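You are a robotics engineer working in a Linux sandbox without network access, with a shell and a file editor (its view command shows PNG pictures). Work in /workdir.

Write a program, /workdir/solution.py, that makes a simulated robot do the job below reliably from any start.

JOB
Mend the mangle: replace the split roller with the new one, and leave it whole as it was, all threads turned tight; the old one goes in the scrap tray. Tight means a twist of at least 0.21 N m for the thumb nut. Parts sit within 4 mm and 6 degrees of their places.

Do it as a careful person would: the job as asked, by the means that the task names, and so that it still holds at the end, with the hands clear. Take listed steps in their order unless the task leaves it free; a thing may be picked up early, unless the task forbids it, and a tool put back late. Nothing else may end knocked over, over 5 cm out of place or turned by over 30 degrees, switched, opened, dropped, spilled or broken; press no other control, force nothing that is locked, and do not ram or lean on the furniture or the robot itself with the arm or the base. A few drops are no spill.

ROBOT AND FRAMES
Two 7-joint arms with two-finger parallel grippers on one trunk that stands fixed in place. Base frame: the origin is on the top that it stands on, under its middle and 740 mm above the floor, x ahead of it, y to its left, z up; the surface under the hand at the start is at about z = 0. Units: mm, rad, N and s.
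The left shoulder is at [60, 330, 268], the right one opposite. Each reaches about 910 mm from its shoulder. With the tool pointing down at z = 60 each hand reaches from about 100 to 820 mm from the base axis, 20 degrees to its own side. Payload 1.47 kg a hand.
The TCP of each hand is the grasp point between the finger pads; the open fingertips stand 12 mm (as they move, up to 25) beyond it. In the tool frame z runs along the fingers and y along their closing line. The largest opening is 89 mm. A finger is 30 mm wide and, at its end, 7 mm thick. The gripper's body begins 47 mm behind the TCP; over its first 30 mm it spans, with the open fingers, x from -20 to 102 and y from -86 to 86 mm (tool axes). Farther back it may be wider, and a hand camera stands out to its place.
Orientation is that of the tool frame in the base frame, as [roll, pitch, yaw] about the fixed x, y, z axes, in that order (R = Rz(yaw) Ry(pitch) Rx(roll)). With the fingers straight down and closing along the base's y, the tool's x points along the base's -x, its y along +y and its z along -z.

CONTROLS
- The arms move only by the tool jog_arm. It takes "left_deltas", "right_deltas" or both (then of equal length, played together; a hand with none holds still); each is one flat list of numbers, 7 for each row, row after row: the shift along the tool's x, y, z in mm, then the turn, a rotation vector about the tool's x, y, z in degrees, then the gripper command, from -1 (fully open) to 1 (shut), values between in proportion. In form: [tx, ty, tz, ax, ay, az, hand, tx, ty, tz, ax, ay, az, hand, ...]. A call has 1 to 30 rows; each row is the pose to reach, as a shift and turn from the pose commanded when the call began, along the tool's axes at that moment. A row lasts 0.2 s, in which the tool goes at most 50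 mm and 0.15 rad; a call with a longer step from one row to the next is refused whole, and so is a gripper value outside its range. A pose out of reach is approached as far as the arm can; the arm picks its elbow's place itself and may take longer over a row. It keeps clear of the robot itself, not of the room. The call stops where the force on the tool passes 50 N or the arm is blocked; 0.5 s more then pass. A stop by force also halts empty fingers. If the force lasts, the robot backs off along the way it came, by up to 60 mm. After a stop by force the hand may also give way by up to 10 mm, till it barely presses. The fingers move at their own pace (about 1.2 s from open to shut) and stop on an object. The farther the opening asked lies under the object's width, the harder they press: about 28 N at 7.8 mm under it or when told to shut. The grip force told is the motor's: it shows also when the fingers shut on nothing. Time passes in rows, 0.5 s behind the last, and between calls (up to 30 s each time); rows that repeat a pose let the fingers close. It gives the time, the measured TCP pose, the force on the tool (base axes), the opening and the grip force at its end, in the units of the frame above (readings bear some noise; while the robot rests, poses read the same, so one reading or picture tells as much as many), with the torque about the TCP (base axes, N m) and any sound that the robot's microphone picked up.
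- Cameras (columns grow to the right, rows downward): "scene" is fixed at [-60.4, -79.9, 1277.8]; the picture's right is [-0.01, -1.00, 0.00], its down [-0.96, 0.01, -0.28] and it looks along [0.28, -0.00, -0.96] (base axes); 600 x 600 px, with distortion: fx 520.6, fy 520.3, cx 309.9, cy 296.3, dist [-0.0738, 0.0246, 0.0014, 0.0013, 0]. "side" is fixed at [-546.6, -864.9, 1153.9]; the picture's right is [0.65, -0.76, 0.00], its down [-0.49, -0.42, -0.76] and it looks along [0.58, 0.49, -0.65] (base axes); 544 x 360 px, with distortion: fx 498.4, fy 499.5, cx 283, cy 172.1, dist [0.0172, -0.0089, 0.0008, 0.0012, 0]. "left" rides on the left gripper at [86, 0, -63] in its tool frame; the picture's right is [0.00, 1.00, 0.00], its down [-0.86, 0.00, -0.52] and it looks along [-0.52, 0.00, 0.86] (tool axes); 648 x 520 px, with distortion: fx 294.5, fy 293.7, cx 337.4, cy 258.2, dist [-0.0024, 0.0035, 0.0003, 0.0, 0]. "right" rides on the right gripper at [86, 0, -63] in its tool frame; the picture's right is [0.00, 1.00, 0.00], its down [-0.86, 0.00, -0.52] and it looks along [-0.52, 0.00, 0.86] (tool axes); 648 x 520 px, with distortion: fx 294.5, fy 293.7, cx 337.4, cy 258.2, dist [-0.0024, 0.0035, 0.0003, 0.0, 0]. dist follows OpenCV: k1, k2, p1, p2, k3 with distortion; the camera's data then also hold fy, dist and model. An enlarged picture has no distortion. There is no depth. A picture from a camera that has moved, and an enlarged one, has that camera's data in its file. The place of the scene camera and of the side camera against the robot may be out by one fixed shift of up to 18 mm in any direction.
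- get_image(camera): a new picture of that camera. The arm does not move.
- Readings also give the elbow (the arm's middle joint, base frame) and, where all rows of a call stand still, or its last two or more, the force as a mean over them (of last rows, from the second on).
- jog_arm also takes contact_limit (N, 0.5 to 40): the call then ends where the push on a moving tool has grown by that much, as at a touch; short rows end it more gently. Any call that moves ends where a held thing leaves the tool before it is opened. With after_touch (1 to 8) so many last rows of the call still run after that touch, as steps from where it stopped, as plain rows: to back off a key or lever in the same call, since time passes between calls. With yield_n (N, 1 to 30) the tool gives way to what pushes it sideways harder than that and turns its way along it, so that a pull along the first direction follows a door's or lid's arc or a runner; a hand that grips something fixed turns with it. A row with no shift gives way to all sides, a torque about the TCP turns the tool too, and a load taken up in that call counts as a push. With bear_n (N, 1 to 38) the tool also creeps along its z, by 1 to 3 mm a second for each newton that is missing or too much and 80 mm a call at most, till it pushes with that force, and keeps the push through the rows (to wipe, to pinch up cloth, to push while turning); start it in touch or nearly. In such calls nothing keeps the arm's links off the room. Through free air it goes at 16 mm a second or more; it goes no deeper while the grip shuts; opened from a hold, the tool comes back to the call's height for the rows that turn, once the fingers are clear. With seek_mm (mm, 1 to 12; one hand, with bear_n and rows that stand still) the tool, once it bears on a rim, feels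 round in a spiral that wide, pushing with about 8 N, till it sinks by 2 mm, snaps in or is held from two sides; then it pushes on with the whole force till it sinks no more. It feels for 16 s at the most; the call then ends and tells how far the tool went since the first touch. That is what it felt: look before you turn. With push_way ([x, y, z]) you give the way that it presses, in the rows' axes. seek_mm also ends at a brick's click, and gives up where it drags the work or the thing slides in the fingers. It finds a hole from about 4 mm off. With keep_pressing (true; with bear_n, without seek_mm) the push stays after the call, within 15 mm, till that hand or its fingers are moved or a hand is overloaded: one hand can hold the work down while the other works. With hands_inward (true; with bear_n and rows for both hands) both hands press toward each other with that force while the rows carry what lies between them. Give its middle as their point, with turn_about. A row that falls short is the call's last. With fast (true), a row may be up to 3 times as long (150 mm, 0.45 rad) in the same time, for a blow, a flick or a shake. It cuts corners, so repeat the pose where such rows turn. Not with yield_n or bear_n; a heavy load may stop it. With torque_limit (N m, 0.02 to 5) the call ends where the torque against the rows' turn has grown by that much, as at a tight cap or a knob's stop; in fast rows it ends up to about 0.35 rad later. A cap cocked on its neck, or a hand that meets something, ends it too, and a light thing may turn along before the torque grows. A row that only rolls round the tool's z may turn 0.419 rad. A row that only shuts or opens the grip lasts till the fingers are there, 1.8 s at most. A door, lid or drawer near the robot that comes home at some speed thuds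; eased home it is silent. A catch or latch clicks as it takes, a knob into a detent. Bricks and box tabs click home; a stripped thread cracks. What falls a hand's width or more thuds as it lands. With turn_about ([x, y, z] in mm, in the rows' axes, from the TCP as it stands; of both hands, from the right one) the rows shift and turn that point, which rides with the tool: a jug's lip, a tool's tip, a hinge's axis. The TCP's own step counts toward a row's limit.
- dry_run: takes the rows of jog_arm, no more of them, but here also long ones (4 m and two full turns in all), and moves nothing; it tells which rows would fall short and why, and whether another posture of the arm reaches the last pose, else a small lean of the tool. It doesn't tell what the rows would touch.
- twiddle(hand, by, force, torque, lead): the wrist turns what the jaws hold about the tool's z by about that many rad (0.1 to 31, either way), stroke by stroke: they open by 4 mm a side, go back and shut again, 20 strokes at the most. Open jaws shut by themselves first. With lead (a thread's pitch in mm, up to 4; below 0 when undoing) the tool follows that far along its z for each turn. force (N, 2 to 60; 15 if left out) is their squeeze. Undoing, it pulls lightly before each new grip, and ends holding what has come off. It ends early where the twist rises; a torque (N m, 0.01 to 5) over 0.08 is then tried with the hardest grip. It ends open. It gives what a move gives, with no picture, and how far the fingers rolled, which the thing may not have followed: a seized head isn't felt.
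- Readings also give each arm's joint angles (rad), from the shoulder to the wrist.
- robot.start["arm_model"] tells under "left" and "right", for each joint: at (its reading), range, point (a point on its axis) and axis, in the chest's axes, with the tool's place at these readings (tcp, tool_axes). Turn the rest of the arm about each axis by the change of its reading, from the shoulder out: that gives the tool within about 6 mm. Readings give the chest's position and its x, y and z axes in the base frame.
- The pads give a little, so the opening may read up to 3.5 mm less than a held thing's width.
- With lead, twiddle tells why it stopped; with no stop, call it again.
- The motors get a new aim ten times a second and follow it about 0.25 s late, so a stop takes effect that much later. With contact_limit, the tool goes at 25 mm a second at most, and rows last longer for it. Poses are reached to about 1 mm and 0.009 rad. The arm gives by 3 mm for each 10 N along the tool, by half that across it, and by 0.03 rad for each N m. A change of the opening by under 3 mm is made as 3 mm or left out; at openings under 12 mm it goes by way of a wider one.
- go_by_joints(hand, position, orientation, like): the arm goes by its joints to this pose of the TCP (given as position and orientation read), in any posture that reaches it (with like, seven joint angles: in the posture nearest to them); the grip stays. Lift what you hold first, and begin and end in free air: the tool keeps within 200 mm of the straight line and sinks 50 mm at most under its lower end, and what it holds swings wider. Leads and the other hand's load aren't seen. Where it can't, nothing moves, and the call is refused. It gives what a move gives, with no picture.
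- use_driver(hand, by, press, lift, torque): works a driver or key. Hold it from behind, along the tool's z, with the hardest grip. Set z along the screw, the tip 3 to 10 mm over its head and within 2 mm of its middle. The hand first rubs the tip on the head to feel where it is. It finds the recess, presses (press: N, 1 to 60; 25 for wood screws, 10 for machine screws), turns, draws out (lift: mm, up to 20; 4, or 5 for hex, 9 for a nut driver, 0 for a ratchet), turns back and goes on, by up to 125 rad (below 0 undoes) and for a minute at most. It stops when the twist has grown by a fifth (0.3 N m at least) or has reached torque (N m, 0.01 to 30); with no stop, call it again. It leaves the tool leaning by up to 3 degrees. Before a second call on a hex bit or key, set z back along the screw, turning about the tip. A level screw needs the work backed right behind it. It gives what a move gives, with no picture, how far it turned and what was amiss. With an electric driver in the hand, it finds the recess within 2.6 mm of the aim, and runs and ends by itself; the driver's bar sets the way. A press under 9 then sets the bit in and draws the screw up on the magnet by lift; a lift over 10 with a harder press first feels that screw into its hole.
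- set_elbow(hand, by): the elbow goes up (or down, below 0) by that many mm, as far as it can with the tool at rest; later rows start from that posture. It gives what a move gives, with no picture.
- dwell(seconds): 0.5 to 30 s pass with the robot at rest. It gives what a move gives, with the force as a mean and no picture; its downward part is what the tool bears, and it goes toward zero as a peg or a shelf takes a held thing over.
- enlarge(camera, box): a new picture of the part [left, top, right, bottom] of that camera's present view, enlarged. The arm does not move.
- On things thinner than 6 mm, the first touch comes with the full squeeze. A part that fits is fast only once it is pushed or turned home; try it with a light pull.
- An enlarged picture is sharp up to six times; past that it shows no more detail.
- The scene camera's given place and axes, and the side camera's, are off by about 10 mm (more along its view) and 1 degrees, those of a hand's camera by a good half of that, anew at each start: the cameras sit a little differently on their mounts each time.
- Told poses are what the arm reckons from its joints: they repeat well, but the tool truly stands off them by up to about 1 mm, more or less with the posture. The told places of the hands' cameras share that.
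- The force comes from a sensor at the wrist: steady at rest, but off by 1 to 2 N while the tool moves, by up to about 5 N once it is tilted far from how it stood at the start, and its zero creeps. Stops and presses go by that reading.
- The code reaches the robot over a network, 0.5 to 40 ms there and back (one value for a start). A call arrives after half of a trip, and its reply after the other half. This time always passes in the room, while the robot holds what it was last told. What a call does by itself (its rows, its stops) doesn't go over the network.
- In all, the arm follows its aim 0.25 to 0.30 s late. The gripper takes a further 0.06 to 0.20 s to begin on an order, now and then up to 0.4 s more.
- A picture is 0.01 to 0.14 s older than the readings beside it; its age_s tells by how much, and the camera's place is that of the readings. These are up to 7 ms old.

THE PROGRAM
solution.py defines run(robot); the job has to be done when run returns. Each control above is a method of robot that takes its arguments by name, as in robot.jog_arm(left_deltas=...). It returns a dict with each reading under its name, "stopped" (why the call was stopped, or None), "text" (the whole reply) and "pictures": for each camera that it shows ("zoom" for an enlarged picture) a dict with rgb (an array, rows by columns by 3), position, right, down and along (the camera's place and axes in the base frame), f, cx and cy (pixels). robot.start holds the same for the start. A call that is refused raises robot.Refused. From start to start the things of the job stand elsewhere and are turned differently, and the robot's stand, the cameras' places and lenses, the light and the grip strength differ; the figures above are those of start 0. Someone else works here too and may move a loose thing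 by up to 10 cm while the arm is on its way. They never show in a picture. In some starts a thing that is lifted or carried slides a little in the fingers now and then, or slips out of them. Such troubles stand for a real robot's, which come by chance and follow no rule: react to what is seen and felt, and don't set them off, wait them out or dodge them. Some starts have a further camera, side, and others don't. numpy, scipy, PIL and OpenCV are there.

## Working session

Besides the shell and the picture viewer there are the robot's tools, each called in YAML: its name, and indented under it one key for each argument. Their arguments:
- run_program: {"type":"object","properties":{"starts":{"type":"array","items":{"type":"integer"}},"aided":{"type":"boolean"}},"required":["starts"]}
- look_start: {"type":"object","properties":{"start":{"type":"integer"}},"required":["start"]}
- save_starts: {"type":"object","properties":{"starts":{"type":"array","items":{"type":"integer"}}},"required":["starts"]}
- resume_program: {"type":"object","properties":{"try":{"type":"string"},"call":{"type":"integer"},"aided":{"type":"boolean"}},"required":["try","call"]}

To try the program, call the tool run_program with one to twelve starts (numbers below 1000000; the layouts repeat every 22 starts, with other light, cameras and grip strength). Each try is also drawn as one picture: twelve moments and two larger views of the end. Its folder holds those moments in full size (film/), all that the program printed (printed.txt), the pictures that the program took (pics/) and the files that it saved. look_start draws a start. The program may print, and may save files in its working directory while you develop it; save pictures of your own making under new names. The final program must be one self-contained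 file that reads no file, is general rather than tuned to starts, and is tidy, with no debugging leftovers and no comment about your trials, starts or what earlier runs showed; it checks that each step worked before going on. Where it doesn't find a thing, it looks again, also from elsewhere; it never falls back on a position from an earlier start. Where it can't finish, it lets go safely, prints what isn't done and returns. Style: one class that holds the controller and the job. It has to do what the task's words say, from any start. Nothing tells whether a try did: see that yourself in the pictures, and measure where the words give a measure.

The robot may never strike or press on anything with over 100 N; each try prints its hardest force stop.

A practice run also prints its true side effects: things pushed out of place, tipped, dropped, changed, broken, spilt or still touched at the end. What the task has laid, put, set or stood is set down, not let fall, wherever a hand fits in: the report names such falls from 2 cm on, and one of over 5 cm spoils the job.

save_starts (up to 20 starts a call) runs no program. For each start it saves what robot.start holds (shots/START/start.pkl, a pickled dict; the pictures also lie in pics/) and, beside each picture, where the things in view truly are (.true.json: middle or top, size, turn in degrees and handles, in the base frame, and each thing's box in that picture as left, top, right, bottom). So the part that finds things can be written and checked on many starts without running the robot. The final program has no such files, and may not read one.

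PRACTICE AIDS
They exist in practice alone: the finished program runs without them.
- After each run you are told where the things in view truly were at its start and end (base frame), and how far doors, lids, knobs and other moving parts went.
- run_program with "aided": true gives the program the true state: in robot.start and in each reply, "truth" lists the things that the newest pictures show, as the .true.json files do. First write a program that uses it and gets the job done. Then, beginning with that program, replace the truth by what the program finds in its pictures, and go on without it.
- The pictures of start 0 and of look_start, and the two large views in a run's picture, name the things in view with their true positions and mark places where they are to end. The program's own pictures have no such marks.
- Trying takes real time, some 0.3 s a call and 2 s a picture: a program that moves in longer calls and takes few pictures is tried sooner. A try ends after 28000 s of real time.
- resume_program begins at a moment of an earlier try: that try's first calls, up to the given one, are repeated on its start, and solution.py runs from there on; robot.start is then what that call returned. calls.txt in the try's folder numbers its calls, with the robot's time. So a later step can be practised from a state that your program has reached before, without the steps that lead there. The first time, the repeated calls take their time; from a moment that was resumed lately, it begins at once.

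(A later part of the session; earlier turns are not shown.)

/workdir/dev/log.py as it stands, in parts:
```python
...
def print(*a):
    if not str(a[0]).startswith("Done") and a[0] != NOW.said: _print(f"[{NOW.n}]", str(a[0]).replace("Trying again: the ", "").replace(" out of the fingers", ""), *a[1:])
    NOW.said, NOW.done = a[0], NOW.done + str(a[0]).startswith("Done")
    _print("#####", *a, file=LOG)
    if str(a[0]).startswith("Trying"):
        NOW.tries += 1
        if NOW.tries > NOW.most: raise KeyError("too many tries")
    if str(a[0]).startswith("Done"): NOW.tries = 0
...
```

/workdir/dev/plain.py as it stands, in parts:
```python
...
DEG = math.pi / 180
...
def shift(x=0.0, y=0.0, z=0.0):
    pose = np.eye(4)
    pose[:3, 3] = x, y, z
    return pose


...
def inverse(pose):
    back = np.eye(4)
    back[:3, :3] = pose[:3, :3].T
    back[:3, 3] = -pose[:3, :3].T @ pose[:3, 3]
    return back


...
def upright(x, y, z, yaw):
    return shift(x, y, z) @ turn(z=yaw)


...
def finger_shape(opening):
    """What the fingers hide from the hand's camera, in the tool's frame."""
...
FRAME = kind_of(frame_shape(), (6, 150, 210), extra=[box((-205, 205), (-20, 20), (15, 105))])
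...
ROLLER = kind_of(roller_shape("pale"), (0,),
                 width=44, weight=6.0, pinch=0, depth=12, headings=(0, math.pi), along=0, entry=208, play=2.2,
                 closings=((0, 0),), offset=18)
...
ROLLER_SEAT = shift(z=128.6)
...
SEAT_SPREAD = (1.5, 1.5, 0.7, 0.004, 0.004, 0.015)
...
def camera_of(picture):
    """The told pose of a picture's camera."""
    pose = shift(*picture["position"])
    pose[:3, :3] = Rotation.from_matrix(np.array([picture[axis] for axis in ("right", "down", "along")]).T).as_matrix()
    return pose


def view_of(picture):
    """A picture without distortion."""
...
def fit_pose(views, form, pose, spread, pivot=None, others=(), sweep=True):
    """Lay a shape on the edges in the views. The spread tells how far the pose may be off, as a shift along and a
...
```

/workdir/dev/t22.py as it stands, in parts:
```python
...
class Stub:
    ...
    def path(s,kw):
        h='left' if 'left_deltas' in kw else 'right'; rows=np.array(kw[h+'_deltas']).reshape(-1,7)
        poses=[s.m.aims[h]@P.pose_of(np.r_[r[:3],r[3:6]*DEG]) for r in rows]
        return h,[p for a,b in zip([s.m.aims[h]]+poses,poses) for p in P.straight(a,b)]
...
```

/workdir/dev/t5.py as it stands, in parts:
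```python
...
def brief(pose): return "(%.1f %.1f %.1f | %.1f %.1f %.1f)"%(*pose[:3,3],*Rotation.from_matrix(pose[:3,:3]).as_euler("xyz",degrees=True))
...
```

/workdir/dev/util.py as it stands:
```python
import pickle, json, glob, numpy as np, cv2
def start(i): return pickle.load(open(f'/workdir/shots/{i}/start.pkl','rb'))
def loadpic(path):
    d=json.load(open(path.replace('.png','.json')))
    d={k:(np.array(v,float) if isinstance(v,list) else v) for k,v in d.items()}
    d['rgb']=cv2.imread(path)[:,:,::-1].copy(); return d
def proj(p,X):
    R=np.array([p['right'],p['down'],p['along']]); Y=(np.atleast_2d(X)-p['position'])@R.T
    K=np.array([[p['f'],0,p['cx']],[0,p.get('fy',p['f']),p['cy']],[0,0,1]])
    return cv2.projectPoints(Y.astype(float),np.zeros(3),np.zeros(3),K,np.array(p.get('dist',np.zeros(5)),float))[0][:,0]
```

```bash
cd /workdir && sed -n 136,156p src/60_mender.py && sed -n 505,524p src/60_mender.py && sed -n 697,908p src/60_mender.py
```

```text
    def give_way(self, hand, free):
        """Follow the push of a gripped part that is held fast, along the closing line, till none is left."""
        for _ in range(3):
            push = (self.force(hand) - free) @ self.tool(hand)[:3, 1]
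            if abs(push) < 2.5:
                return
            self.jog(hand, [[0, np.clip(0.2 * push, -3, 3), 0, 0, 0, 0, 0]] * 2)

    def lower(self, hand, goal, beyond, limit):
        """Feel straight down to a little beyond the goal, slowly at both ends. Gives the height over the goal at
        which something was touched, or None."""
        height = self.aims[hand][2, 3] - goal[2, 3]
        heights = [height]
        while heights[-1] > -beyond:
            heights.append(max(-beyond, heights[-1] - (1.5 if heights[-1] > height - 6 or heights[-1] < 6 else 3.5)))
        stopped = self.drive(hand, [raised(goal, by) for by in heights[1:]], contact_limit=limit)
        height = self.tool(hand)[2, 3] - goal[2, 3]
        return height if stopped or height > 2 - beyond else None

    # ------------------------------------------------------------------------------------ planning

    def is_flipped(self, part, flip, view):
        """Whether a view shows a part after a flip that leaves its outline almost the same."""
        poses, others = (part.pose @ flip, part.pose), self.shapes_but(part)[1]
        return outdoes(*(fit_pose([view], part.form, pose, [0] * 6, others=others, sweep=False) for pose in poses), 0.2)

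    def measure_load(self, part, view):
        """Find how a part lies in the fingers now: about as it was gripped, unless it has clearly slid."""
        tool, others, best = self.tool(part.hand), self.shapes_but(part)[1], None
        for spread in ([1.5, 0.6, 0.6, 0.006, 0.004, 0.006], [6, 0.6, 6, 0.008, 0.2, 0.006], [14, 0.6, 8, 0.008, 0.08, 0.006]):
            fit = fit_pose([view], part.form, tool @ part.gripped, spread, tool @ shift(z=part.kind.depth), others)
            if best is None or fit.share > best.share + 0.08 and fit.hits.sum() > best.hits.sum():
                best, slid = fit, best is not None
        part.lost = best.share < 0.5
        if not part.lost:
            part.pose = best.pose
            if part.kind is BLOCK and self.is_flipped(part, BLOCK_FLIP, view):
                part.pose, slid = part.pose @ BLOCK_FLIP, True
            part.held = inverse(tool) @ part.pose
            part.gripped = part.held if slid else part.gripped

    def has_stayed(self, part, view):
        """Whether a view shows a loose part where it was seen last."""
        before, others = part.pose, self.shapes_but(part)[1]
        share = fit_pose([view], part.form, before, [1.5, 1.5, 1, 0.01, 0.01, 0.02], others=others).share
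        if share < 0.65 and self.find(part, [view], 150):
            return gap(before @ shift(*part.kind.middle), part.pose @ shift(*part.kind.middle))[0] < 5
        return share > 0.4

    def take(self, part, place):
        """Grip a part and lift it clear. Tells whether it can go to the place with that grip."""
        taking, tool = self.approach(part, place)
        hand, hold, kind = taking.hand, taking.hold, part.kind
        part.upside_down = kind is BAR and self.is_flipped(part, BAR_FLIP, self.last_view)
        over = backed(tool, kind.depth + 14 + kind.boxes[:, 1, 2].max() - kind.pinch)
        self.move(hand, backed(tool, 70), over)
        free = self.force(hand)
        if self.move(hand, tool, step=5, contact_limit=5) and gap(self.tool(hand), tool)[0] > 2.5:
            self.missed(part, taking, f"the fingers met something on their way to the {part.name}")
        if not part.seated and not part.glimpses and not self.has_stayed(part, self.look(hand)):
            raise RuntimeError(f"the {part.name} isn't between the fingers")
        self.grip(hand, 0)
        width = self.reply[hand + "_width"]
        if not (width > 0.4 * hold.width if hold.rough else -4.5 < width - hold.width < 2.5):
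            self.missed(part, taking, f"the fingers missed the {part.name}")
        part.hand, part.width, part.gripped, part.held = hand, width, inverse(hold.grip), inverse(hold.grip)
        part.handled, part.misses, part.glimpses, part.origin = True, 0, [], None if part.seated else part.pose
        if part.seated:
            self.give_way(hand, free)
            if kind is NUT:
                self.unscrew(part)
            self.draw_out(part)
        else:
            self.rise(hand, taking.lift, step=20, **{} if is_level(kind, part.pose) else {"contact_limit": kind.weight + 8})
            if free[2] - self.force(hand)[2] > kind.weight + 2:
                self.lower(hand, tool, 0, 8)
                self.let_go(part)
                self.review(part, self.seek(part))
                self.missed(part, taking, f"something else came up with the {part.name}")
        return taking.direct

    def missed(self, part, taking, why):
        """Give up a try at gripping a part; from the second on, another way is taken."""
        part.misses += 1
        self.shunned += [(taking.hand, taking.chain[0])] * (part.misses > 1)
        raise RuntimeError(why)

    def draw_out(self, part):
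        """Lift a part out of the mangle, gently while it is guided."""
        hand, kind = part.hand, part.kind
        part.seated = False
        self.check_load(hand)
        for _ in range(4):
            if not self.rise(hand, max(1, kind.entry + 5 - part.pose[2, 3]), step=5, contact_limit=kind.weight + 8):
                self.rise(hand, hover_height(kind) - part.pose[2, 3], step=25)
                return
            self.move(hand, shift(*np.clip(0.17 * self.force(hand)[:2], -1.5, 1.5), -1) @ self.aims[hand])
        part.seated = True
        raise RuntimeError(f"the {part.name} sticks in the mangle")

    def peeks(self, part, hover, place):
        """Poses at or beside a hover pose from which the camera sees a place past a held part, best first."""
        def cost(tool):
            view = Record(**vars(self.last_view))
            view.pose = tool @ self.mounts[part.hand]
            view.covers = [(finger_shape(part.kind.width), tool), (part.kind.form, tool @ part.held)]
            missing = (500 if place is self.tray else 250) - len(visible_edges(view, place.kind.form, place.pose).index)
            return travel_time(self.tool(part.hand), tool) + 2 * travel_time(tool, hover) + max(0, missing) / 10

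        offsets = [(0, 0, 0)] * (not is_long(part.kind)) + list(itertools.product((-85, 35, 155), (-170, -75, 75, 170), (0, 60)))
        return sorted((shift(*moved(turn(z=heading(hover)), offset)) @ hover for offset in offsets), key=cost)[:8]

    def carry(self, part, place):
        """Bring a held part near its place and look at both. Gives the part's pose there, as the picture shows it."""
        hand = part.hand
        for _ in range(4):
            grip = inverse(part.held)
            for _, end, hover in self.endings(part, place, hand, grip, self.tool(hand))[:8]:
                chain = [raised(end @ grip, hover), end @ grip]
                starts = self.peeks(part, chain[0], place) if place else chain[:1]
                if any(self.go(hand, start, chain, part) for start in starts):
                    break
            else:
                raise RuntimeError(f"the {hand} hand finds no way with the {part.name}")
            view = self.look(hand)
            self.measure_load(part, view)
            if place is not None:
                if part.lost:
                    raise RuntimeError(f"the {part.name} doesn't lie in the fingers as it should")
                planned = place.pose
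                if not (self.measure(place, view) and is_near(place.kind, planned, place.pose, 15, 0.1)):
                    continue
                end = place.pose @ inverse(planned) @ end
            if gap(grip, inverse(part.held))[1] < 0.1:
                return end, hover
        raise RuntimeError(f"the {part.name} can't be aimed at its place")

    def turn_over(self, part):
        """Hold the bar on edge between the arms and pass it to the other hand, which takes it from its other face."""
        giver, taker = part.hand, OTHER[part.hand]
        grip = max((grip for grip, _ in grips_of(BAR, False)), key=lambda grip: abs((part.held @ BAR_FLIP @ grip)[0, 3]))
        reach = part.held @ BAR_FLIP @ grip
        meetings = [upright(x, 0, z, yaw) @ turn(x=self.arms[giver].mirror * math.pi / 2) @ turn(z=spin) @ inverse(part.held)
                    for x, z, yaw, spin in itertools.product((340, 420, 500), (260, 340, 420), (-0.4, 0, 0.4), (0, math.pi))]
        self.openings[taker] = BAR.width + 20
        costs = self.handiness(giver, [[tool] for tool in meetings], BAR.width + 12) + np.array(meetings)[:, 2, 3] / 100
        costs += self.handiness(taker, [[backed(tool @ reach, by) for by in (80, 0)] for tool in meetings], BAR.width + 20, part)
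        for index in np.argsort(costs)[:min(8, np.isfinite(costs).sum())]:
            if self.go(giver, meetings[index]):
                self.waiting.add(giver)
                if self.go(taker, backed(meetings[index] @ reach, 80), [meetings[index] @ reach], part):
                    break
        else:
            raise RuntimeError(f"the hands find no place to pass the {part.name}")
        fit = fit_pose([self.look(taker)], part.form, part.pose @ BAR_FLIP, [5, 3, 4, 0.015, 0.05, 0.015])
        tool = fit.pose @ grip
        if fit.share > 0.5 and not self.move(taker, backed(tool, 30), tool, step=5, contact_limit=5):
            self.grip(taker, 0)
        if not abs(self.reply[taker + "_width"] - BAR.width) < 4:
            self.withdraw(taker, BAR.width + 20)
            raise RuntimeError(f"the {taker} hand missed the {part.name}")
        part.hand, part.gripped, part.held = taker, inverse(grip), inverse(grip)
        part.pose, part.origin, part.upside_down = fit.pose, None, False
        self.withdraw(giver, BAR.width + 20)

    def withdraw(self, hand, opening):
        """Open the fingers and draw them back, as far as the arm reaches."""
        self.grip(hand, opening)
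        way = [backed(self.aims[hand], by) for by in (12, 35, 58, 80)]
        reached = follow(self.arms[hand], self.angles(hand), [way])[1][0]
        self.jog(hand, self.rows_to(hand, way[:max(2, reached.cumprod().sum())]))

    def let_go(self, part, by=12):
        hand, part.hand = part.hand, None
        self.withdraw(hand, max(part.width, part.kind.width) + by)

    def set_down(self, part, place):
        """Set a held part down on the table or in the tray."""
        hand = part.hand
        end, hover = self.carry(part, place)
        goal = end @ inverse(part.held)
        doubt = 25 * part.lost
        self.move(hand, raised(goal, hover), raised(goal, (36 if place else 12) + doubt), step=30)
        height = self.lower(hand, goal, 6 + doubt / 2, 3)
        if height is None or height > 3.5 + doubt:
            self.move(hand, raised(goal, hover), step=25)
            self.bare &= np.linalg.norm(self.grid - end[:3, 3] * (1, 1, 0), axis=2) > (0 if place else 40)
            raise RuntimeError(f"the {part.name} found no even ground")
        tipping = abs(goal[2, 1]) > 0.6
        self.let_go(part, 4 if tipping else 12)
        part.pose, part.lost = end, part.lost or tipping
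        if place is self.tray:
            view = self.look(hand)
            if self.measure(part, view) and (np.abs(moved(inverse(place.pose), part.pose[:3, 3])) > (22, 34, 34)).any():
                raise RuntimeError(f"the {part.name} doesn't lie in the tray")

    def refit(self, part):
        """Put a held part into its seat in the mangle, and look whether it sits. Where it catches, try beside."""
        hand, kind = part.hand, part.kind
        for attempt, (x, y) in enumerate(((0, 0), (0, 0), (1, 0), (-1, 0), (0, 1), (0, -1), (0, 0), (1.5, 1), (-1.5, -1))):
            if attempt % 5 == 1 or attempt == 0:
                end = self.carry(part, self.frame)[0]
            else:
                self.measure_load(part, self.look(hand))
            if self.feel_in(part, end @ shift(x * kind.play, y * kind.play) @ inverse(part.held)):
                break
            self.draw_out(part)
        else:
            raise RuntimeError(f"the {part.name} won't go into its seat")
        part.seated = True
        if kind is NUT:
            self.screw_on(part)
        self.let_go(part)
        self.put_mangle(self.frame.pose)
        self.check_seat(part, self.look(hand))

    def feel_in(self, part, goal):
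        """Lower a part into its seat, or a nut onto the start of its thread. Where it rubs or catches on the way, it
        goes on from a little beside. Tells whether it got there."""
        hand, kind = part.hand, part.kind
        entry = kind.entry - part.seat[2, 3]
        self.move(hand, raised(goal, hover_height(kind) - part.seat[2, 3]))
        self.move(hand, raised(goal, entry + 3), step=15)
        goal, free = raised(goal, thread_height(part.turns)), self.force(hand)
        nudges = [BLOCK_LEAN, shift(x=0.6)] * (kind is BLOCK) + [shift(x=0.6), shift(x=-0.6), shift(y=0.6), shift(y=-0.6)]
        before, height = np.inf, self.lower(hand, goal, 3.5, 4)
        while height is not None and height > 2 and kind is not NUT:
            tool, aside = self.tool(hand), np.clip(0.2 * (self.force(hand) - free)[:2], -0.7, 0.7)
            goal = upright(*tool[:2, 3] + aside, goal[2, 3], heading(tool @ inverse(goal))) @ shift(*-goal[:3, 3]) @ goal
            if height > before - 2:
                if height > entry - 5 or not nudges:
                    break
                goal = goal @ part.held @ nudges.pop(0) @ inverse(part.held)
            self.move(hand, raised(goal, height + 1))
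            before, height = height, self.lower(hand, goal, 4.5, 8)
        if kind is NUT and height is not None and height > 2:
            self.jog(hand, [[0] * 7], bear_n=6, seek_mm=3)
            height = self.tool(hand)[2, 3] - goal[2, 3]
        return height is not None and -5 < height < 2

    def sits(self, part, view):
        """Whether a view shows a part in its seat, and not over or beside it."""
        seat, others = raised(self.frame.pose @ part.seat, thread_height(part.turns)), self.shapes_but(part)[1]
        close = fit_pose([view], part.kind.form, seat, SEAT_SPREAD, seat, others)
        loose = fit_pose([view], part.kind.form, seat, [3, 3, 4, 0.03, 0.03, 0.03], seat, others)
        found = raised(loose.pose, max(0.0, seat[2, 3] - loose.pose[2, 3]))
        return close.share > 0.5 and (is_near(part.kind, seat, found, 3.6, 5 * DEG) or loose.share < close.share + 0.1)

    def check_seat(self, part, view):
        if self.measure(part, view) and not self.sits(part, view):
            raise RuntimeError(f"the {part.name} doesn't sit in its place")

    # ---------------------------------------------------------------------------------------- nuts
```

```bash
cd /workdir && python3 - <<'E'
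from PIL import Image, ImageDraw
def sheet(s,names,out):
    n=len(names); r=(n+3)//4
    W=Image.new('RGB',(4*432,r*347))
    for i,f in enumerate(names):
        im=Image.open(f'/workdir/runs/041_start{s}/pics/{f}.png').convert('RGB').resize((432,347))
        ImageDraw.Draw(im).text((4,4),f'{s} {f}',fill=(255,0,0))
        W.paste(im,((i%4)*432,(i//4)*347))
    W.save(out)
sheet(184,'182_left 191_left 200_left 206_left 211_right 215_right 221_right 227_right 233_right 243_right 250_right 253_right'.split(),'/tmp/m184.png')
E
```

```text
(no output)
```

View /tmp/m184.png

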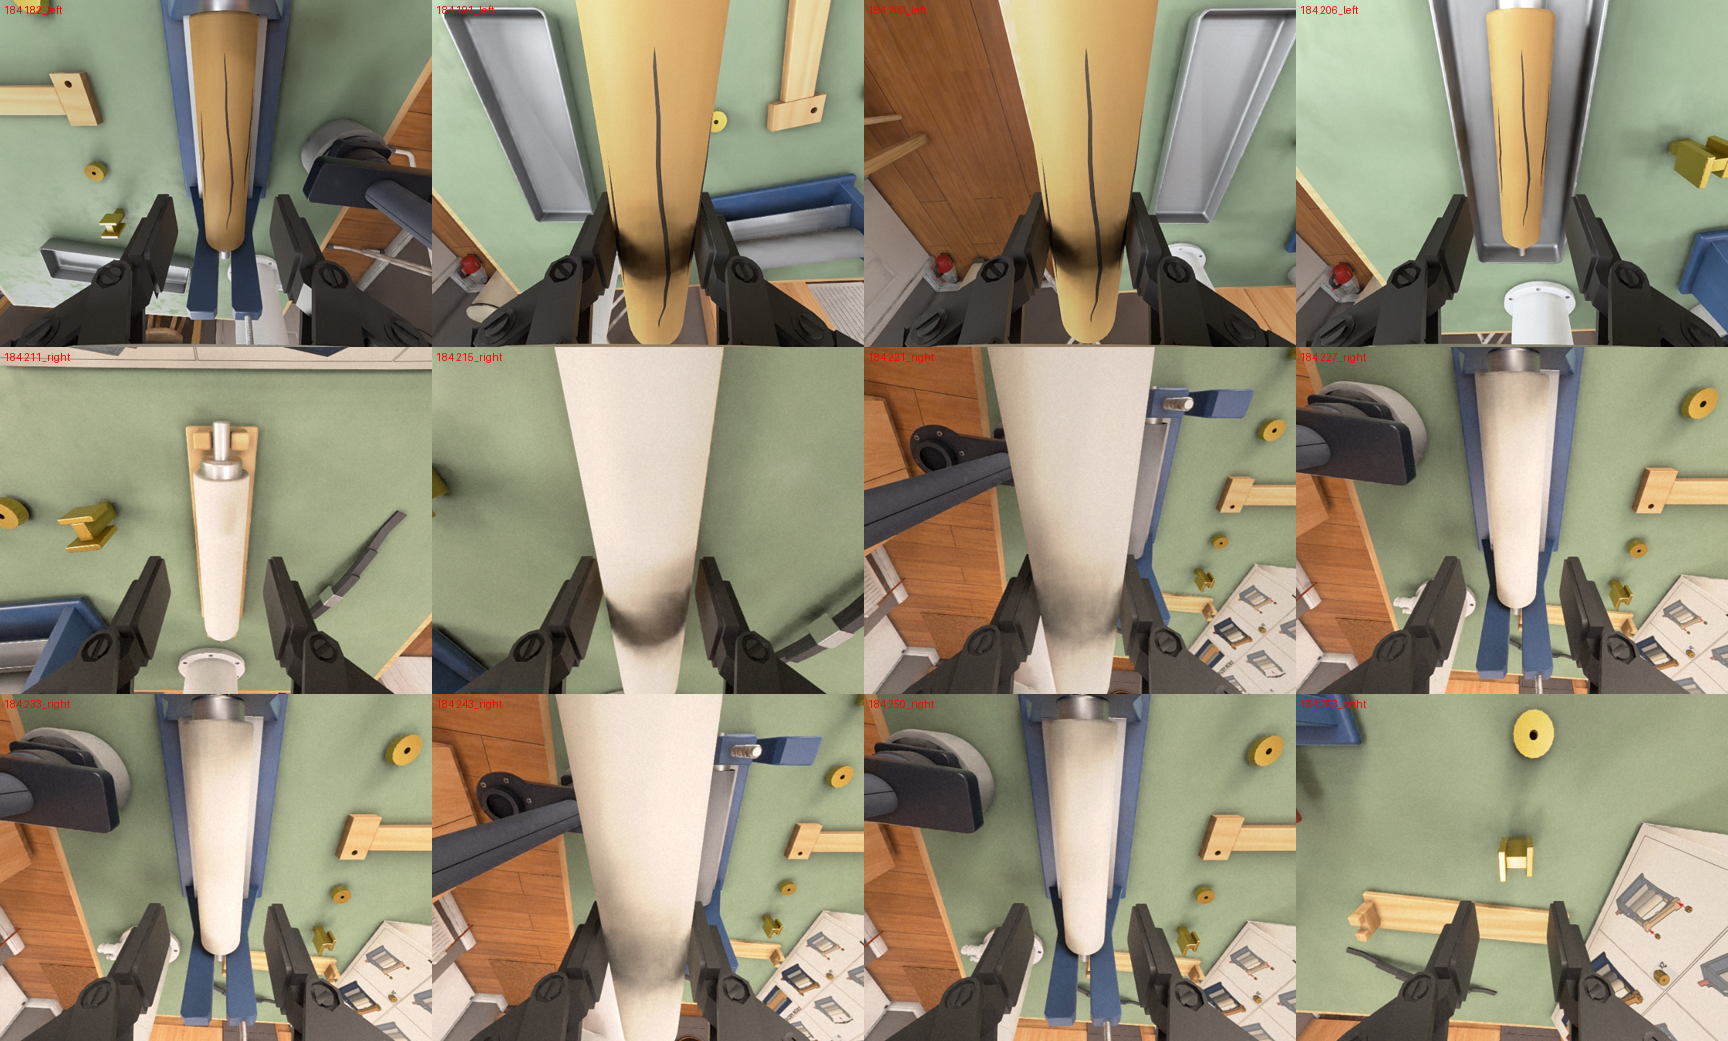

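```bash
cd /workdir && sed -n 295,345p src/60_mender.py && sed -n 466,504p src/60_mender.py && sed -n 1003,1100p src/60_mender.py && cat dev/t5.py | head -70; cat runs/041_start184/pics/227_right.json
```

```text
    # ------------------------------------------------------------------------------------- looking

    def view(self, hand, reply):
        """The hand camera's picture in a reply, with what of the robot may be in it."""
        view = view_of(reply["pictures"][hand])
        view.hand, view.tool, view.colours = hand, self.tool(hand), colour_masks(view)
        view.pose = view.tool @ self.mounts[hand]
        view.covers = [(finger_shape(np.clip(self.reply[hand + "_width"], 0, 89)), self.tool(hand))]
        own, (centres, radii) = arm_balls(self.arms[hand], self.angles(hand), np.zeros((0, 4))), self.fixed_balls(hand)
        view.balls = Record(centres=np.r_[own.centres[own.links < 4], centres], radii=np.r_[own.radii[own.links < 4], radii])
        self.last_view = view
        return view

    def look(self, hand):
        return self.view(hand, self.robot.get_image(camera=hand))

    def look_at(self, target, hands, earlier=(), height=370):
        """A view of a point from a handy place, from another side than the earlier views; None if there is none."""
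        choices = []
        for hand, (slant, extra) in itertools.product(hands, ((0.6, 0), (1.2, 25))):
            poses = [viewpoint(target, yaw, height - 4 * extra, slant) for yaw in np.arange(12) * 30 * DEG]
            for pose, cost in zip(poses, self.handiness(hand, [[pose] for pose in poses], self.openings[hand])):
                alike = sum(max(0.0, pose[:3, 1] @ view.pose[:3, 0] + 0.3) for view in earlier)
                choices.append((cost + extra + self.start_cost(hand, pose) + 8 * alike + 30 * bool(self.load(hand)), hand, pose))
        for cost, hand, pose in sorted(choices, key=lambda choice: choice[0])[:6]:
            if np.isfinite(cost) and self.go(hand, pose):
                return self.look(hand)
        return None

    def shapes_but(self, thing):
        """The shape that is fitted for a thing, and the other things as (shape, pose)."""
        own = [part for part in self.things if thing is self.frame and part.seated and (part.kind is BAR or not part.handled)]
        others = [(other.kind.form, other.pose) for other in self.things
                  if other.pose is not None and other is not thing and not any(other is part for part in own)]
        return joined([(thing.form, np.eye(4)), *((part.kind.form, part.seat) for part in own)]), others

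    def put_mangle(self, pose):
        self.frame.pose = pose
        for part in self.things:
            if part.seated:
                part.pose = raised(pose @ part.seat, thread_height(part.turns))

    def masks_for(self, thing, view):
        """The pixels of a view in which a thing can be looked for, and those that have its colour for no known reason."""
        colour = thing.form.solids[0].colour
        around = [other for other in self.things if other.pose is not None and other is not thing]
        alike = unhidden(view, lookalikes(colour, [(other.form, other.pose) for other in around]))
        covering = [(other.form, other.pose) for other in around if other is self.leaflet or not (
            thing.kind.brass or other is self.tray or other is self.rest or other.seated and thing is self.frame)]
        return alike * unhidden(view, covering), alike * view.colours[colour]

    def measure_mangle(self, view):
        """Correct the mangle's pose and the mount of a view's camera by the view. Tells whether it shows the mangle."""
        first = 6 * HANDS.index(view.hand)
        for searched in (False, True):
            if searched and not self.find(self.frame, [view], 160):
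                return False
            pivot = self.frame.pose @ shift(z=180)
            lever, slopes = adjoint(inverse(pivot) @ view.pose), np.zeros((6, 18))
            slopes[:, first:first + 6], slopes[:, 12:] = -lever, np.eye(6)
            noise = lever @ np.diag(np.square([0.35] * 3 + [0.0012] * 3)) @ lever.T
            spread = np.sqrt(np.diag(slopes @ self.doubt @ slopes.T + noise)) + [2.5, 2.5, 0.5, 0.002, 0.002, 0.006]
            form, others = self.shapes_but(self.frame)
            fit = fit_pose([view], form, self.frame.pose, spread, pivot, others)
            if fit.share > (0.5 if searched else 0.62) and fit.count > 50:
                break
        else:
            return False
        miss = six_of(inverse(pivot) @ fit.pose @ shift(z=180))
        noise += np.linalg.inv(0.1 * fit.information + np.diag((3 * spread) ** -2.0))
        self.doubt[[12, 13, 17], [12, 13, 17]] += np.square([0.1, 0.1, 0.0005])
        if miss @ np.linalg.solve(slopes @ self.doubt @ slopes.T + noise, miss) > 30:
            self.doubt[[12, 13, 17], [12, 13, 17]] += np.square([8, 8, 0.03])
        gain = self.doubt @ slopes.T @ np.linalg.inv(slopes @ self.doubt @ slopes.T + noise)
        change = gain @ miss
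        self.doubt -= gain @ slopes @ self.doubt
        for hand, six in zip(HANDS, (change[:6], change[6:12])):
            self.mounts[hand] = self.mounts[hand] @ pose_of(six)
        self.put_mangle(pivot @ pose_of(change[12:]) @ shift(z=-180))
        view.pose = view.tool @ self.mounts[view.hand]
        return True

    def measure(self, thing, view):
        """Measure a thing that isn't held in a view. Tells whether the view shows it; if not, it is sought."""
        whole = self.frame if thing.seated else thing
        if self.measure_mangle(view) if whole is self.frame else self.find(thing, [view], 150):
            return True
        self.seek(whole)
        return False

    def recover(self, part):
        """Find a part that has slipped: back in the mangle, if it slipped over its seat, or else on the table."""
        seat = self.frame.pose @ part.seat
        view = self.look_at(seat[:3, 3], HANDS, height=340) if math.dist(part.pose[:2, 3], seat[:2, 3]) < 20 else None
        if view and self.measure_mangle(view):
            others = self.shapes_but(part)[1]
            flipped = fit_pose([view], part.form, self.frame.pose @ part.seat @ SPRING_FLIP, SEAT_SPREAD, others=others)
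            if part.kind is SPRING and flipped.share > 0.75:
                part.pose, part.lost = flipped.pose, False
            elif self.sits(part, view):
                part.seated, part.lost = True, False
                self.put_mangle(self.frame.pose)
        if part.lost:
            self.review(part, self.seek(part))

    def review(self, part, views):
        """Measure again what stands loose round a part, since that may have been pushed."""
        points = moved(part.pose, part.kind.outposts)
        for thing in self.things:
            loose = not (thing is part or thing is self.frame or thing is self.leaflet or thing.seated or thing.hand)
            if loose and room_to_boxes(points, np.zeros(len(points)), thing.kind.boxes, thing.pose).min() < 150:
                self.find(thing, views, 150)

    def lies_free(self, part):
        """Whether a part lies where it is in the way of no other thing."""
        points = moved(part.pose, part.form.corners)
        return all(room_to_boxes(points, np.zeros(len(points)), thing.kind.boxes, thing.pose).min() > 25
                   for thing in self.things if thing is not part and thing.pose is not None)

    def bring(self, part, place):
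        """Bring a part into the mangle, into the tray or, with no place, onto the table. A grip with which that fails
        twice is given up: the part is set down on the table and taken afresh."""
        failed, chances, searches, part.setbacks = False, 0, 0, []
        for _ in range(14):
            if searches > 2:
                break
            try:
                if failed:
                    failed = False
                    self.back_off(part)
                if part.lost and not part.hand:
                    searches += 1
                    self.recover(part)
                    searches = 0
                    if place is None and self.lies_free(part):
                        return
                if not part.hand:
                    chances = 2 * self.take(part, place)
                if chances > 0 and place and part.upside_down:
                    self.turn_over(part)
                goal, chances = place if chances > 0 else None, chances - 1
                if goal is self.frame:
                    self.refit(part)
                else:
                    self.set_down(part, goal)
                if goal is place:
                    return
            except RuntimeError as snag:
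                print(f"Trying again: {snag}.")
                part.setbacks.append(part.hand)
                failed = True
        raise RuntimeError(f"the {part.name} couldn't be brought to its place")

    def mend(self):
        steps = [(part, None, "take off the " + part.name) for part in self.stack]
        steps += [(self.old, self.tray, "scrap the split roller"), (self.new, self.frame, "put in the new roller")]
        steps += [(part, self.frame, "put back the " + part.name) for part in self.stack[::-1]]
        try:
            self.survey()
            while steps:
                self.bring(*steps[0][:2])
                print(f"Done: {steps.pop(0)[2]}.")
        except (RuntimeError, self.robot.Refused) as snag:
            print(f"Stopped: {snag}. Not done: {', '.join(step[2] for step in steps)}.")
        self.finish()

    def finish(self):
        """Leave nothing in the hands, and take them clear of the work."""
        for part in self.things:
            try:
                if part.hand:
                    self.back_off(part)
                if part.hand:
                    self.bring(part, None)
            except (RuntimeError, self.robot.Refused) as snag:
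                print(f"The {part.name} couldn't be set down: {snag}.")
        for hand in HANDS:
            try:
                self.step_aside(hand)
            except (RuntimeError, self.robot.Refused) as snag:
                print(f"The {hand} hand isn't aside: {snag}.")


def run(robot):
    Mender(robot).mend()
import sys,time; sys.path.insert(0,'/workdir/dev')
import rec, pickle, plain as P
from rec import *
def mender_at(r,n):
    st={**r.replies[0],'pictures':{h:dict(position=[0,0,0],right=[1,0,0],down=[0,1,0],along=[0,0,1]) for h in HANDS}}
    m=P.Mender(Record(start=st)); d=pickle.loads(r.states[n])
    m.bare=np.unpackbits(d.pop('bare'))[:m.bare.size].reshape(m.bare.shape)>0
    for t,s in zip(m.things,d.pop('things')): t.__dict__.update(s)
    m.__dict__.update(d); m.reply=reading(r,n); return m
def view_at(r,m,c):
    h=r.replies[c-r.first]['kw']['camera']; m.reply=reading(r,c); return m.view(h,{'pictures':{h:loadpic(r.files[c,h])}})
def brief(pose): return "(%.1f %.1f %.1f | %.1f %.1f %.1f)"%(*pose[:3,3],*Rotation.from_matrix(pose[:3,:3]).as_euler("xyz",degrees=True))
def verbose():
    f=P.fit_pose
    def g(*a,**k):
        fit=f(*a,**k); print('     fit',brief(fit.pose),'%.2f'%fit.share,fit.count); return fit
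    P.fit_pose=g
if __name__=='__main__':
    import warnings; warnings.simplefilter('ignore')
    r=load('014'); verbose()
    for c in (169,177,179,181,184):
        m=mender_at(r,176); v=view_at(r,m,c); t=time.time(); b=m.things[9]
        print(c,m.find(b,[v],150),brief(b.pose),'%.1f s'%(time.time()-t))
{"position": [163.6, 55.9, 284.7], "right": [0.9908, 0.1352, -0.0017], "down": [0.1169, -0.8503, 0.5132], "along": [0.068, -0.5087, -0.8583], "f": 294.5, "cx": 337.4, "cy": 258.2, "fy": 293.7, "dist": [-0.0024, 0.0035, 0.0003, 0.0, 0], "model": "radial", "age_s": 0.022}
```

```bash
cd /workdir && grep -l "doesn't sit" runs/*/printed.txt | while read f; do echo $f $(grep -c "doesn't sit" $f) $(grep "doesn't sit" $f | sort -u | cut -c1-70); done; echo; grep -l "even ground" runs/*/printed.txt | while read f; do echo $f $(grep -c "even ground" $f) $(grep "even ground" $f | sort -u | cut -c1-70); done; cat dev/build.py
```

```text
runs/018_start107/printed.txt 1 [306] Trying again: the first bearing block doesn't sit in its place.
runs/041_start184/printed.txt 1 Trying again: the new roller doesn't sit in its place.
runs/041_start189/printed.txt 2 Trying again: the new roller doesn't sit in its place.

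runs/012_start4/printed.txt 4 [164] Trying again: the split roller found no even ground. [183] Trying again: the split roller found no even ground. [202] Trying again: the split roller found no even ground. [220] Trying again: the split roller found no even ground.
runs/025_start135/printed.txt 1 [221] split roller found no even ground.
runs/041_start184/printed.txt 1 Trying again: the split roller found no even ground.
runs/041_start190/printed.txt 2 Trying again: the split roller found no even ground.
import glob,sys
s=''.join(open(f).read().rstrip('\n')+'\n\n\n' for f in sorted(glob.glob('/workdir/src/*.py'))).rstrip('\n')+'\n'
open('/workdir/dev/plain.py','w').write(s)
for f in sys.argv[1:]: s+='\n\n'+open(f'/workdir/dev/{f}.py').read()
open('/workdir/solution.py','w').write(s)
```

```bash
cd /workdir && sed -n 1,38p src/60_mender.py && cat dev/rec.py | head -60 && grep -n "def fit_pose" -A62 src/30_vision.py && grep -n "def is_near" -A8 src/*.py && grep -n "SEAT_SPREAD =" src/*.py && diff -r /tmp/src_bak10 src | head -150
```

```text
# ------------------------------------------------------------------------------------------------ job

class Mender:
    """Controller and job. A step that fails raises RuntimeError; the part is then taken up afresh."""

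    def __init__(self, robot):
        def thing(name, kind, seat=None, seated=False):
            return Record(name=name, kind=kind, form=kind.form, boxes=kind.boxes, pose=None, seat=seat, seated=seated,
                          turns=0.0, handled=False, lost=False, upside_down=False, glimpses=[], misses=0, setbacks=[],
                          hand=None, width=None, origin=None, gripped=None, held=None)

        self.robot, self.reply = robot, robot.start
        chest = shift(*self.reply["chest position"])
        chest[:3, :3] = Rotation.from_matrix(np.array(self.reply["chest axes"]).T).as_matrix()
        self.arms = {hand: arm_of(self.reply["arm_model"][hand], chest) for hand in HANDS}
        self.mast = np.array([ball for capsule in MAST_CAPSULES for ball in balls_along(*capsule)])
        self.openings = {hand: min(self.reply[hand + "_width"], 89.0) for hand in HANDS}
        self.waiting_poses = {hand: shift(*arm.shoulder[:2]) @ hanging(190, -250 * arm.mirror, 450, -100 * DEG * arm.mirror)
                              for hand, arm in self.arms.items()}
        self.aims = {hand: self.tool(hand) for hand in HANDS}
        self.waiting = set()

        self.frame, self.tray = thing("mangle", FRAME), thing("scrap tray", TRAY)
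        self.rest, self.leaflet = thing("roller rest", REST), thing("leaflet", LEAFLET)
        self.stack = [thing(name, kind, seat, True) for name, kind, seat in STACK]
        self.old, self.new = thing("split roller", ROLLER, ROLLER_SEAT, True), thing("new roller", ROLLER, ROLLER_SEAT)
        self.old.form = roller_shape("wood")
        self.things = [self.frame, self.tray, self.rest, self.leaflet, *self.stack, self.old, self.new]

        # A Kalman filter keeps how each camera sits on its mount and where the mangle stands.
        self.mounts = {hand: inverse(self.tool(hand)) @ camera_of(self.reply["pictures"][hand]) for hand in HANDS}
        self.doubt = np.diag(np.square(([5] * 3 + [0.01] * 3) * 2 + [30, 30, 0.5, 0.001, 0.001, 0.1]))
        self.grid = grid_of(np.arange(-200, 1100, 6), np.arange(-900, 900, 6))
        self.bare = np.zeros(self.grid.shape[:2], bool)
        self.shunned, self.last_view = [], None

    # ------------------------------------------------------------------------------------ readings

import sys,pickle,glob,json,numpy as np,cv2
sys.path.insert(0,'/workdir/dev')
from plain import *
from util import loadpic
np.set_printoptions(precision=2,suppress=True,linewidth=200)
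def load(name):
    d=glob.glob(f'/workdir/runs/{name}*')[0]; r=Record(**pickle.load(open(d+'/record.pkl','rb'))); r.dir=d
    first=r.replies[0].get('first',0)
    files=sorted((f for f in glob.glob(d+'/pics/*.png') if not f.split('/')[-1].startswith('000')),key=lambda f:int(f.split('/')[-1].split('_')[0]))
    calls=[i+first for i,x in enumerate(r.replies) if x.get('name') in('get_image','enlarge')]
    files=files[len(files)-len(calls):]
    r.files={(c,r.replies[c-first]['kw']['camera']):f for c,f in zip(calls,files)}
    for h in HANDS: r.files[0,h]=f'{d}/pics/000_{h}.png'
    r.first=first
    return r
def tool_of(x,h):
    p=shift(*x[h+'_position']); p[:3,:3]=Rotation.from_euler('xyz',x[h+'_orientation']).as_matrix(); return p
def reading(r,c):
    c-=r.first
    while 'left_position' not in r.replies[c]: c-=1
    return r.replies[c]
def overlay(r,f,scale=1.5,crop=False,k=0):
    c,h,pose,px,out=f['views'][k]; v=view_of(loadpic(r.files[c,h]))
    im=cv2.resize(v.rgb,None,fx=scale,fy=scale,interpolation=cv2.INTER_CUBIC)
    for q,o in zip(px,out): cv2.circle(im,tuple(int(v) for v in np.rint(((q+0.5)*scale-0.5)*16)),12,(255,0,0) if o else (255,0,255),-1,cv2.LINE_AA,4)
    if crop and len(px):
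        a=np.maximum((px.min(0)-25)*scale,0).astype(int); b=((px.max(0)+25)*scale).astype(int); im=im[a[1]:b[1],a[0]:b[0]].copy()
    cv2.putText(im,'%d %s %s %.2f n%d'%(c,f['name'],f['who'][-8:],f['share'],f['count']),(3,14),0,0.5,(255,255,0),1)
    return im
def sheet(ims,cols,path='/workdir/pics/m.png'):
    h=max(i.shape[0] for i in ims); w=max(i.shape[1] for i in ims); ims=[np.pad(i,((0,h-i.shape[0]),(0,w-i.shape[1]),(0,0))) for i in ims]
    while len(ims)%cols: ims.append(ims[0]*0)
    cv2.imwrite(path,np.vstack([np.hstack(ims[i:i+cols]) for i in range(0,len(ims),cols)])[:,:,::-1])
if __name__=='__main__':
    r=load(sys.argv[1]); scale=float(sys.argv[2]); cols=int(sys.argv[3]); ims=[]
    for a in sys.argv[4:]:
        c,_,name=a.partition(':'); crop=name.endswith('+'); name=name.rstrip('+')
        fs=[f for f in r.fits if f['n']==int(c) and f['name'].startswith(name)]
        if fs:
            f=max(fs,key=lambda f:f['share']); ims+=[overlay(r,f,scale,crop,k) for k in range(len(f['views']))]
        else: ims.append(cv2.resize(loadpic([v for k,v in r.files.items() if k[0]==int(c)][0])['rgb'],None,fx=scale,fy=scale))
    sheet(ims,cols)
133:def fit_pose(views, form, pose, spread, pivot=None, others=(), sweep=True):
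134-    """Lay a shape on the edges in the views. The spread tells how far the pose may be off, as a shift along and a
135-    turn about the axes of the pivot. Gives the pose, the share of the outline that lies on edges, how many points
136-    of the outline are in sight, and the information matrix of the fit."""
137-    pivot = shift(*pose[:3, 3]) if pivot is None else pivot
138-    spread = np.asarray(spread, float) + 1e-6
139-    inner = inverse(pivot) @ pose
140-    six = sweep_edges(views, form, pose, pivot, spread, others) if sweep else np.zeros(6)
141-    fit = Record(pose=pose, share=0.0, count=0, information=np.eye(6) * 1e-9, places=np.zeros((0, 3)), hits=np.zeros(0))
142-    for width in (3.0, 2.0, 1.2, 0.8, 0.8):
143-        pose = pivot @ pose_of(six) @ inner
144-        rows = []
145-        for number, view in enumerate(views):
146-            edges = visible_edges(view, form, pose, others)
147-            if len(edges.index):
148-                rows.append((edge_slopes(view, edges, pivot @ shift(*six[:3])), edges.outline,
149-                             np.c_[edges.pixels, np.full(len(edges.index), 100 * number)],
150-                             *edge_peaks(edge_profiles(view, edges, int(2.5 * width) + 2))))
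151-        if not rows:
152-            return fit
153-        slopes, outline, places, offsets, strengths = (np.concatenate(column) for column in zip(*rows))
154-        trust = np.clip((strengths - 2) / 8, 0, 1) * np.sqrt(strengths / (strengths.max(1, keepdims=True) + 1e-6))
155-        step = np.zeros(6)
156-        for _ in range(4):
157-            weights = trust * np.exp(-0.5 * ((offsets - (slopes @ step)[:, None]) / width) ** 2)
158-            pick = weights.argmax(1)[:, None]
159-            miss = np.take_along_axis(offsets, pick, 1)[:, 0]
160-            weight = np.take_along_axis(weights, pick, 1)[:, 0] * np.where(outline, 1.0, 0.4)
161-            information = slopes.T @ (slopes * weight[:, None]) * 0.5
162-            step = np.linalg.solve(information + np.diag(spread ** -2.0), slopes.T @ (weight * miss) * 0.5 - six / spread ** 2)
163-        six = six_of(shift(*(six + step)[:3]) @ turn(*step[3:]) @ turn(*six[3:]))
164-        hits = ((np.abs(offsets - (slopes @ step)[:, None]) < 1.0) & (strengths > 4)).any(1)
165-        fit = Record(pose=pivot @ pose_of(six) @ inner, share=hits[outline].sum() / max(1, outline.sum()),
166-                     count=int(outline.sum()), information=information, places=places, hits=hits)
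167-    return fit
168-
169-
170-def outdoes(fit, rival, margin):
171-    """Whether a fit is better than a rival by a margin, judged only by the edge points in which the two differ."""
172-    apart = np.linalg.norm(fit.places[:, None] - rival.places, axis=2) > 2.5
173-    own, other = fit.hits[apart.all(1)], rival.hits[apart.all(0)]
174-    return (own.sum() + 0.6) / (len(own) + 4) > (other.sum() + 0.6) / (len(other) + 4) + margin
175-
176-
src/50_grips.py:110:def is_near(kind, a, b, distance, angle):
src/50_grips.py-111-    apart = gap(a, aligned(kind, b, a))
src/50_grips.py-112-    return apart[0] < distance and apart[1] < angle
src/50_grips.py-113-
src/50_grips.py-114-
src/50_grips.py-115-def same_seats(kind, seat):
src/50_grips.py-116-    """The poses that are as good as a part's seat."""
src/50_grips.py-117-    return [seat @ turn(z=angle) for angle in np.arange(0, 6.2, kind.repeat or 30 * DEG)]
src/50_grips.py-118-
src/20_things.py:115:SEAT_SPREAD = (1.5, 1.5, 0.7, 0.004, 0.004, 0.015)
diff -r /tmp/src_bak10/20_things.py src/20_things.py
107a108
> CRANK_BOXES = np.array([((128, -11, 19), (155, 11, 96)), ((155, -11, 19), (201, 11, 41))])  # its arm and its handle
diff -r /tmp/src_bak10/35_search.py src/35_search.py
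21c21
<              "pale": grey & (light > -0.6), "grey": grey & (light < -0.3),
---
>              "pale": grey & (light > -0.6), "grey": grey & (light < -0.3), "red": red > 0.55,
diff -r /tmp/src_bak10/60_mender.py src/60_mender.py
8,9c8,9
<             return Record(name=name, kind=kind, form=kind.form, pose=None, seat=seat, seated=seated, turns=0.0,
<                           handled=False, lost=False, upside_down=False, glimpses=[], misses=0, setbacks=[],
---
>             return Record(name=name, kind=kind, form=kind.form, boxes=kind.boxes, pose=None, seat=seat, seated=seated,
>                           turns=0.0, handled=False, lost=False, upside_down=False, glimpses=[], misses=0, setbacks=[],
171c171
<                 room = np.minimum(room, room_to_boxes(centres, radii, thing.kind.boxes, thing.pose))
---
>                 room = np.minimum(room, room_to_boxes(centres, radii, thing.boxes, thing.pose))
238a239
>         self.bend_elbow(hand)
246a248,256
>     def bend_elbow(self, hand):
>         """Draw in an arm that is stretched, by a short and level step towards its shoulder."""
>         arm, angles = self.arms[hand], self.angles(hand)
>         if angles[3] < arm.limits[0, 3] - 0.08:
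>             inward = arm.shoulder[:2] - self.aims[hand][:2, 3]
>             goal = shift(*25 * inward / np.linalg.norm(inward)) @ self.aims[hand]
>             bent = follow(arm, np.r_[angles[:3], 0.9, angles[4:]], [[goal] * 3])[0][0, -1]
>             self.drive_joints(hand, np.linspace(angles, bent, 4))
> 
354c364
<                 if fit.merit > best.merit + 0.03:
---
>                 if fit.merit > best.merit + 0.03 and (thing.handled or best.merit < 0.8 or fit.hits.sum() > best.hits.sum()):
514a525,532
>     def find_crank(self, views):
>         """Tell by its red handle at which end the crank is. Till then the hands leave room for it at both ends."""
>         marks, handle = [view.colours["red"] for view in views], np.linspace((160, 0, 30), (190, 0, 30), 7)
>         things = [(thing.form, thing.pose) for thing in self.things if thing.pose is not None]
>         ends = [end for end in (1, -1) if marked_share(views, marks, moved(self.frame.pose, handle * (end, 1, 1)), things) > 0.3]
>         if len(ends) == 1:
>             self.frame.boxes = np.r_[FRAME.boxes[:-1], np.sort(CRANK_BOXES * (*ends, 1, 1), axis=1)]
> 
533a552
>         self.find_crank(views)
692a712
>         free = self.force(hand)
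697d716
<         free = self.force(hand)
743,744c762,763
<             count = len(visible_edges(view, place.kind.form, place.pose).index)
<             return travel_time(self.tool(part.hand), tool) + 2 * travel_time(tool, hover) + max(0, 250 - count) / 10
---
>             missing = (500 if place is self.tray else 250) - len(visible_edges(view, place.kind.form, place.pose).index)
>             return travel_time(self.tool(part.hand), tool) + 2 * travel_time(tool, hover) + max(0, missing) / 10
803c822
<         """Open the fingers and draw them back."""
---
>         """Open the fingers and draw them back, as far as the arm reaches."""
805c824,826
<         self.move(hand, backed(self.aims[hand], 12), backed(self.aims[hand], 80), step=35)
---
>         way = [backed(self.aims[hand], by) for by in (12, 35, 58, 80)]
>         reached = follow(self.arms[hand], self.angles(hand), [way])[1][0]
>         self.jog(hand, self.rows_to(hand, way[:max(2, reached.cumprod().sum())]))
```

```bash
cd /workdir && cat > dev/t30.py <<'E'
import sys; sys.path.insert(0,'/workdir/dev')
import warnings; warnings.simplefilter('ignore')
from rec import *
from t5 import brief
import plain as P
def study(start,name,xy,yaw,opening=52):
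    pic=loadpic(f'/workdir/runs/041_start{start}/pics/{name}.png'); v=view_of(pic)
    cam=camera_of(pic); v.pose=cam
    hand=name.split('_')[1]
    p0=loadpic(f'/workdir/runs/041_start{start}/pics/000_{hand}.png')
    mount=shift(86,0,-63); mount[:3,:3]=np.array([[0,1,0],[-0.857,0,-0.515],[-0.515,0,0.857]]).T
    v.covers=[(finger_shape(opening),cam@inverse(mount))]
    v.balls=Record(centres=np.zeros((1,3))+5000,radii=np.ones(1))
    fr=upright(*xy,0,yaw*DEG)
    f=fit_pose([v],FRAME.form,fr,[6,6,5,0.012,0.012,0.02],fr@shift(z=180),[(ROLLER.form,fr@ROLLER_SEAT)])
    f=fit_pose([v],FRAME.form,f.pose,[3,3,3,0.01,0.01,0.01],f.pose@shift(z=180),[(ROLLER.form,f.pose@ROLLER_SEAT)])
    seat=f.pose@ROLLER_SEAT; others=[(FRAME.form,f.pose)]
    c=fit_pose([v],ROLLER.form,seat,SEAT_SPREAD,seat,others); l=fit_pose([v],ROLLER.form,seat,[3,3,4,.03,.03,.03],seat,others)
    print(start,name,'frame %.2f n%d'%(f.share,f.count),'| close %.2f n%d'%(c.share,c.count),brief(inverse(seat)@c.pose),'| loose %.2f'%l.share,brief(inverse(seat)@l.pose))
    im=cv2.resize(v.rgb,None,fx=1.3,fy=1.3)
    for q,h in zip(c.places,c.hits): cv2.circle(im,tuple(int(x) for x in np.rint(((q[:2]+.5)*1.3-.5)*16)),16,(0,0,255) if h else (255,0,0),-1,cv2.LINE_AA,4)
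    return im
if __name__=='__main__':
    ims=[study(184,n,(176,-29),-82) for n in ('227_right','250_right')]
    ims+=[study(189,n,(208,19),-115) for n in ('217_left','239_left','261_left','268_left')]
    sheet([i[:,200:650] for i in ims],3,'/tmp/m.png')
E
python3 dev/t30.py
```

```text
184 227_right frame 0.96 n432 | close 0.58 n162 (0.6 -0.7 0.6 | -0.0 0.2 0.9) | loose 0.73 (0.6 -0.3 3.7 | -0.2 2.1 0.5)
184 250_right frame 0.96 n434 | close 0.83 n171 (0.4 0.7 -0.0 | -0.0 -0.1 0.0) | loose 0.67 (0.4 0.1 4.8 | -0.2 2.8 0.5)
189 217_left frame 0.22 n442 | close 0.07 n115 (-1.5 0.2 -0.0 | -0.0 -0.0 -0.3) | loose 0.47 (-2.4 9.6 -2.3 | -0.0 -0.6 0.3)
189 239_left frame 0.17 n456 | close 0.31 n135 (-0.6 -4.4 -0.4 | -0.0 0.0 0.0) | loose 0.31 (-0.8 -3.5 -2.9 | -0.0 0.2 0.1)
189 261_left frame 0.16 n457 | close 0.33 n136 (-0.3 -3.9 -0.4 | -0.0 0.0 0.1) | loose 0.33 (-0.3 -3.0 -2.8 | -0.0 0.0 0.0)
189 268_left frame 0.98 n415 | close 0.60 n154 (0.5 1.8 0.2 | 0.0 0.0 -1.0) | loose 0.71 (0.8 1.2 4.1 | 0.2 2.5 -0.5)
```

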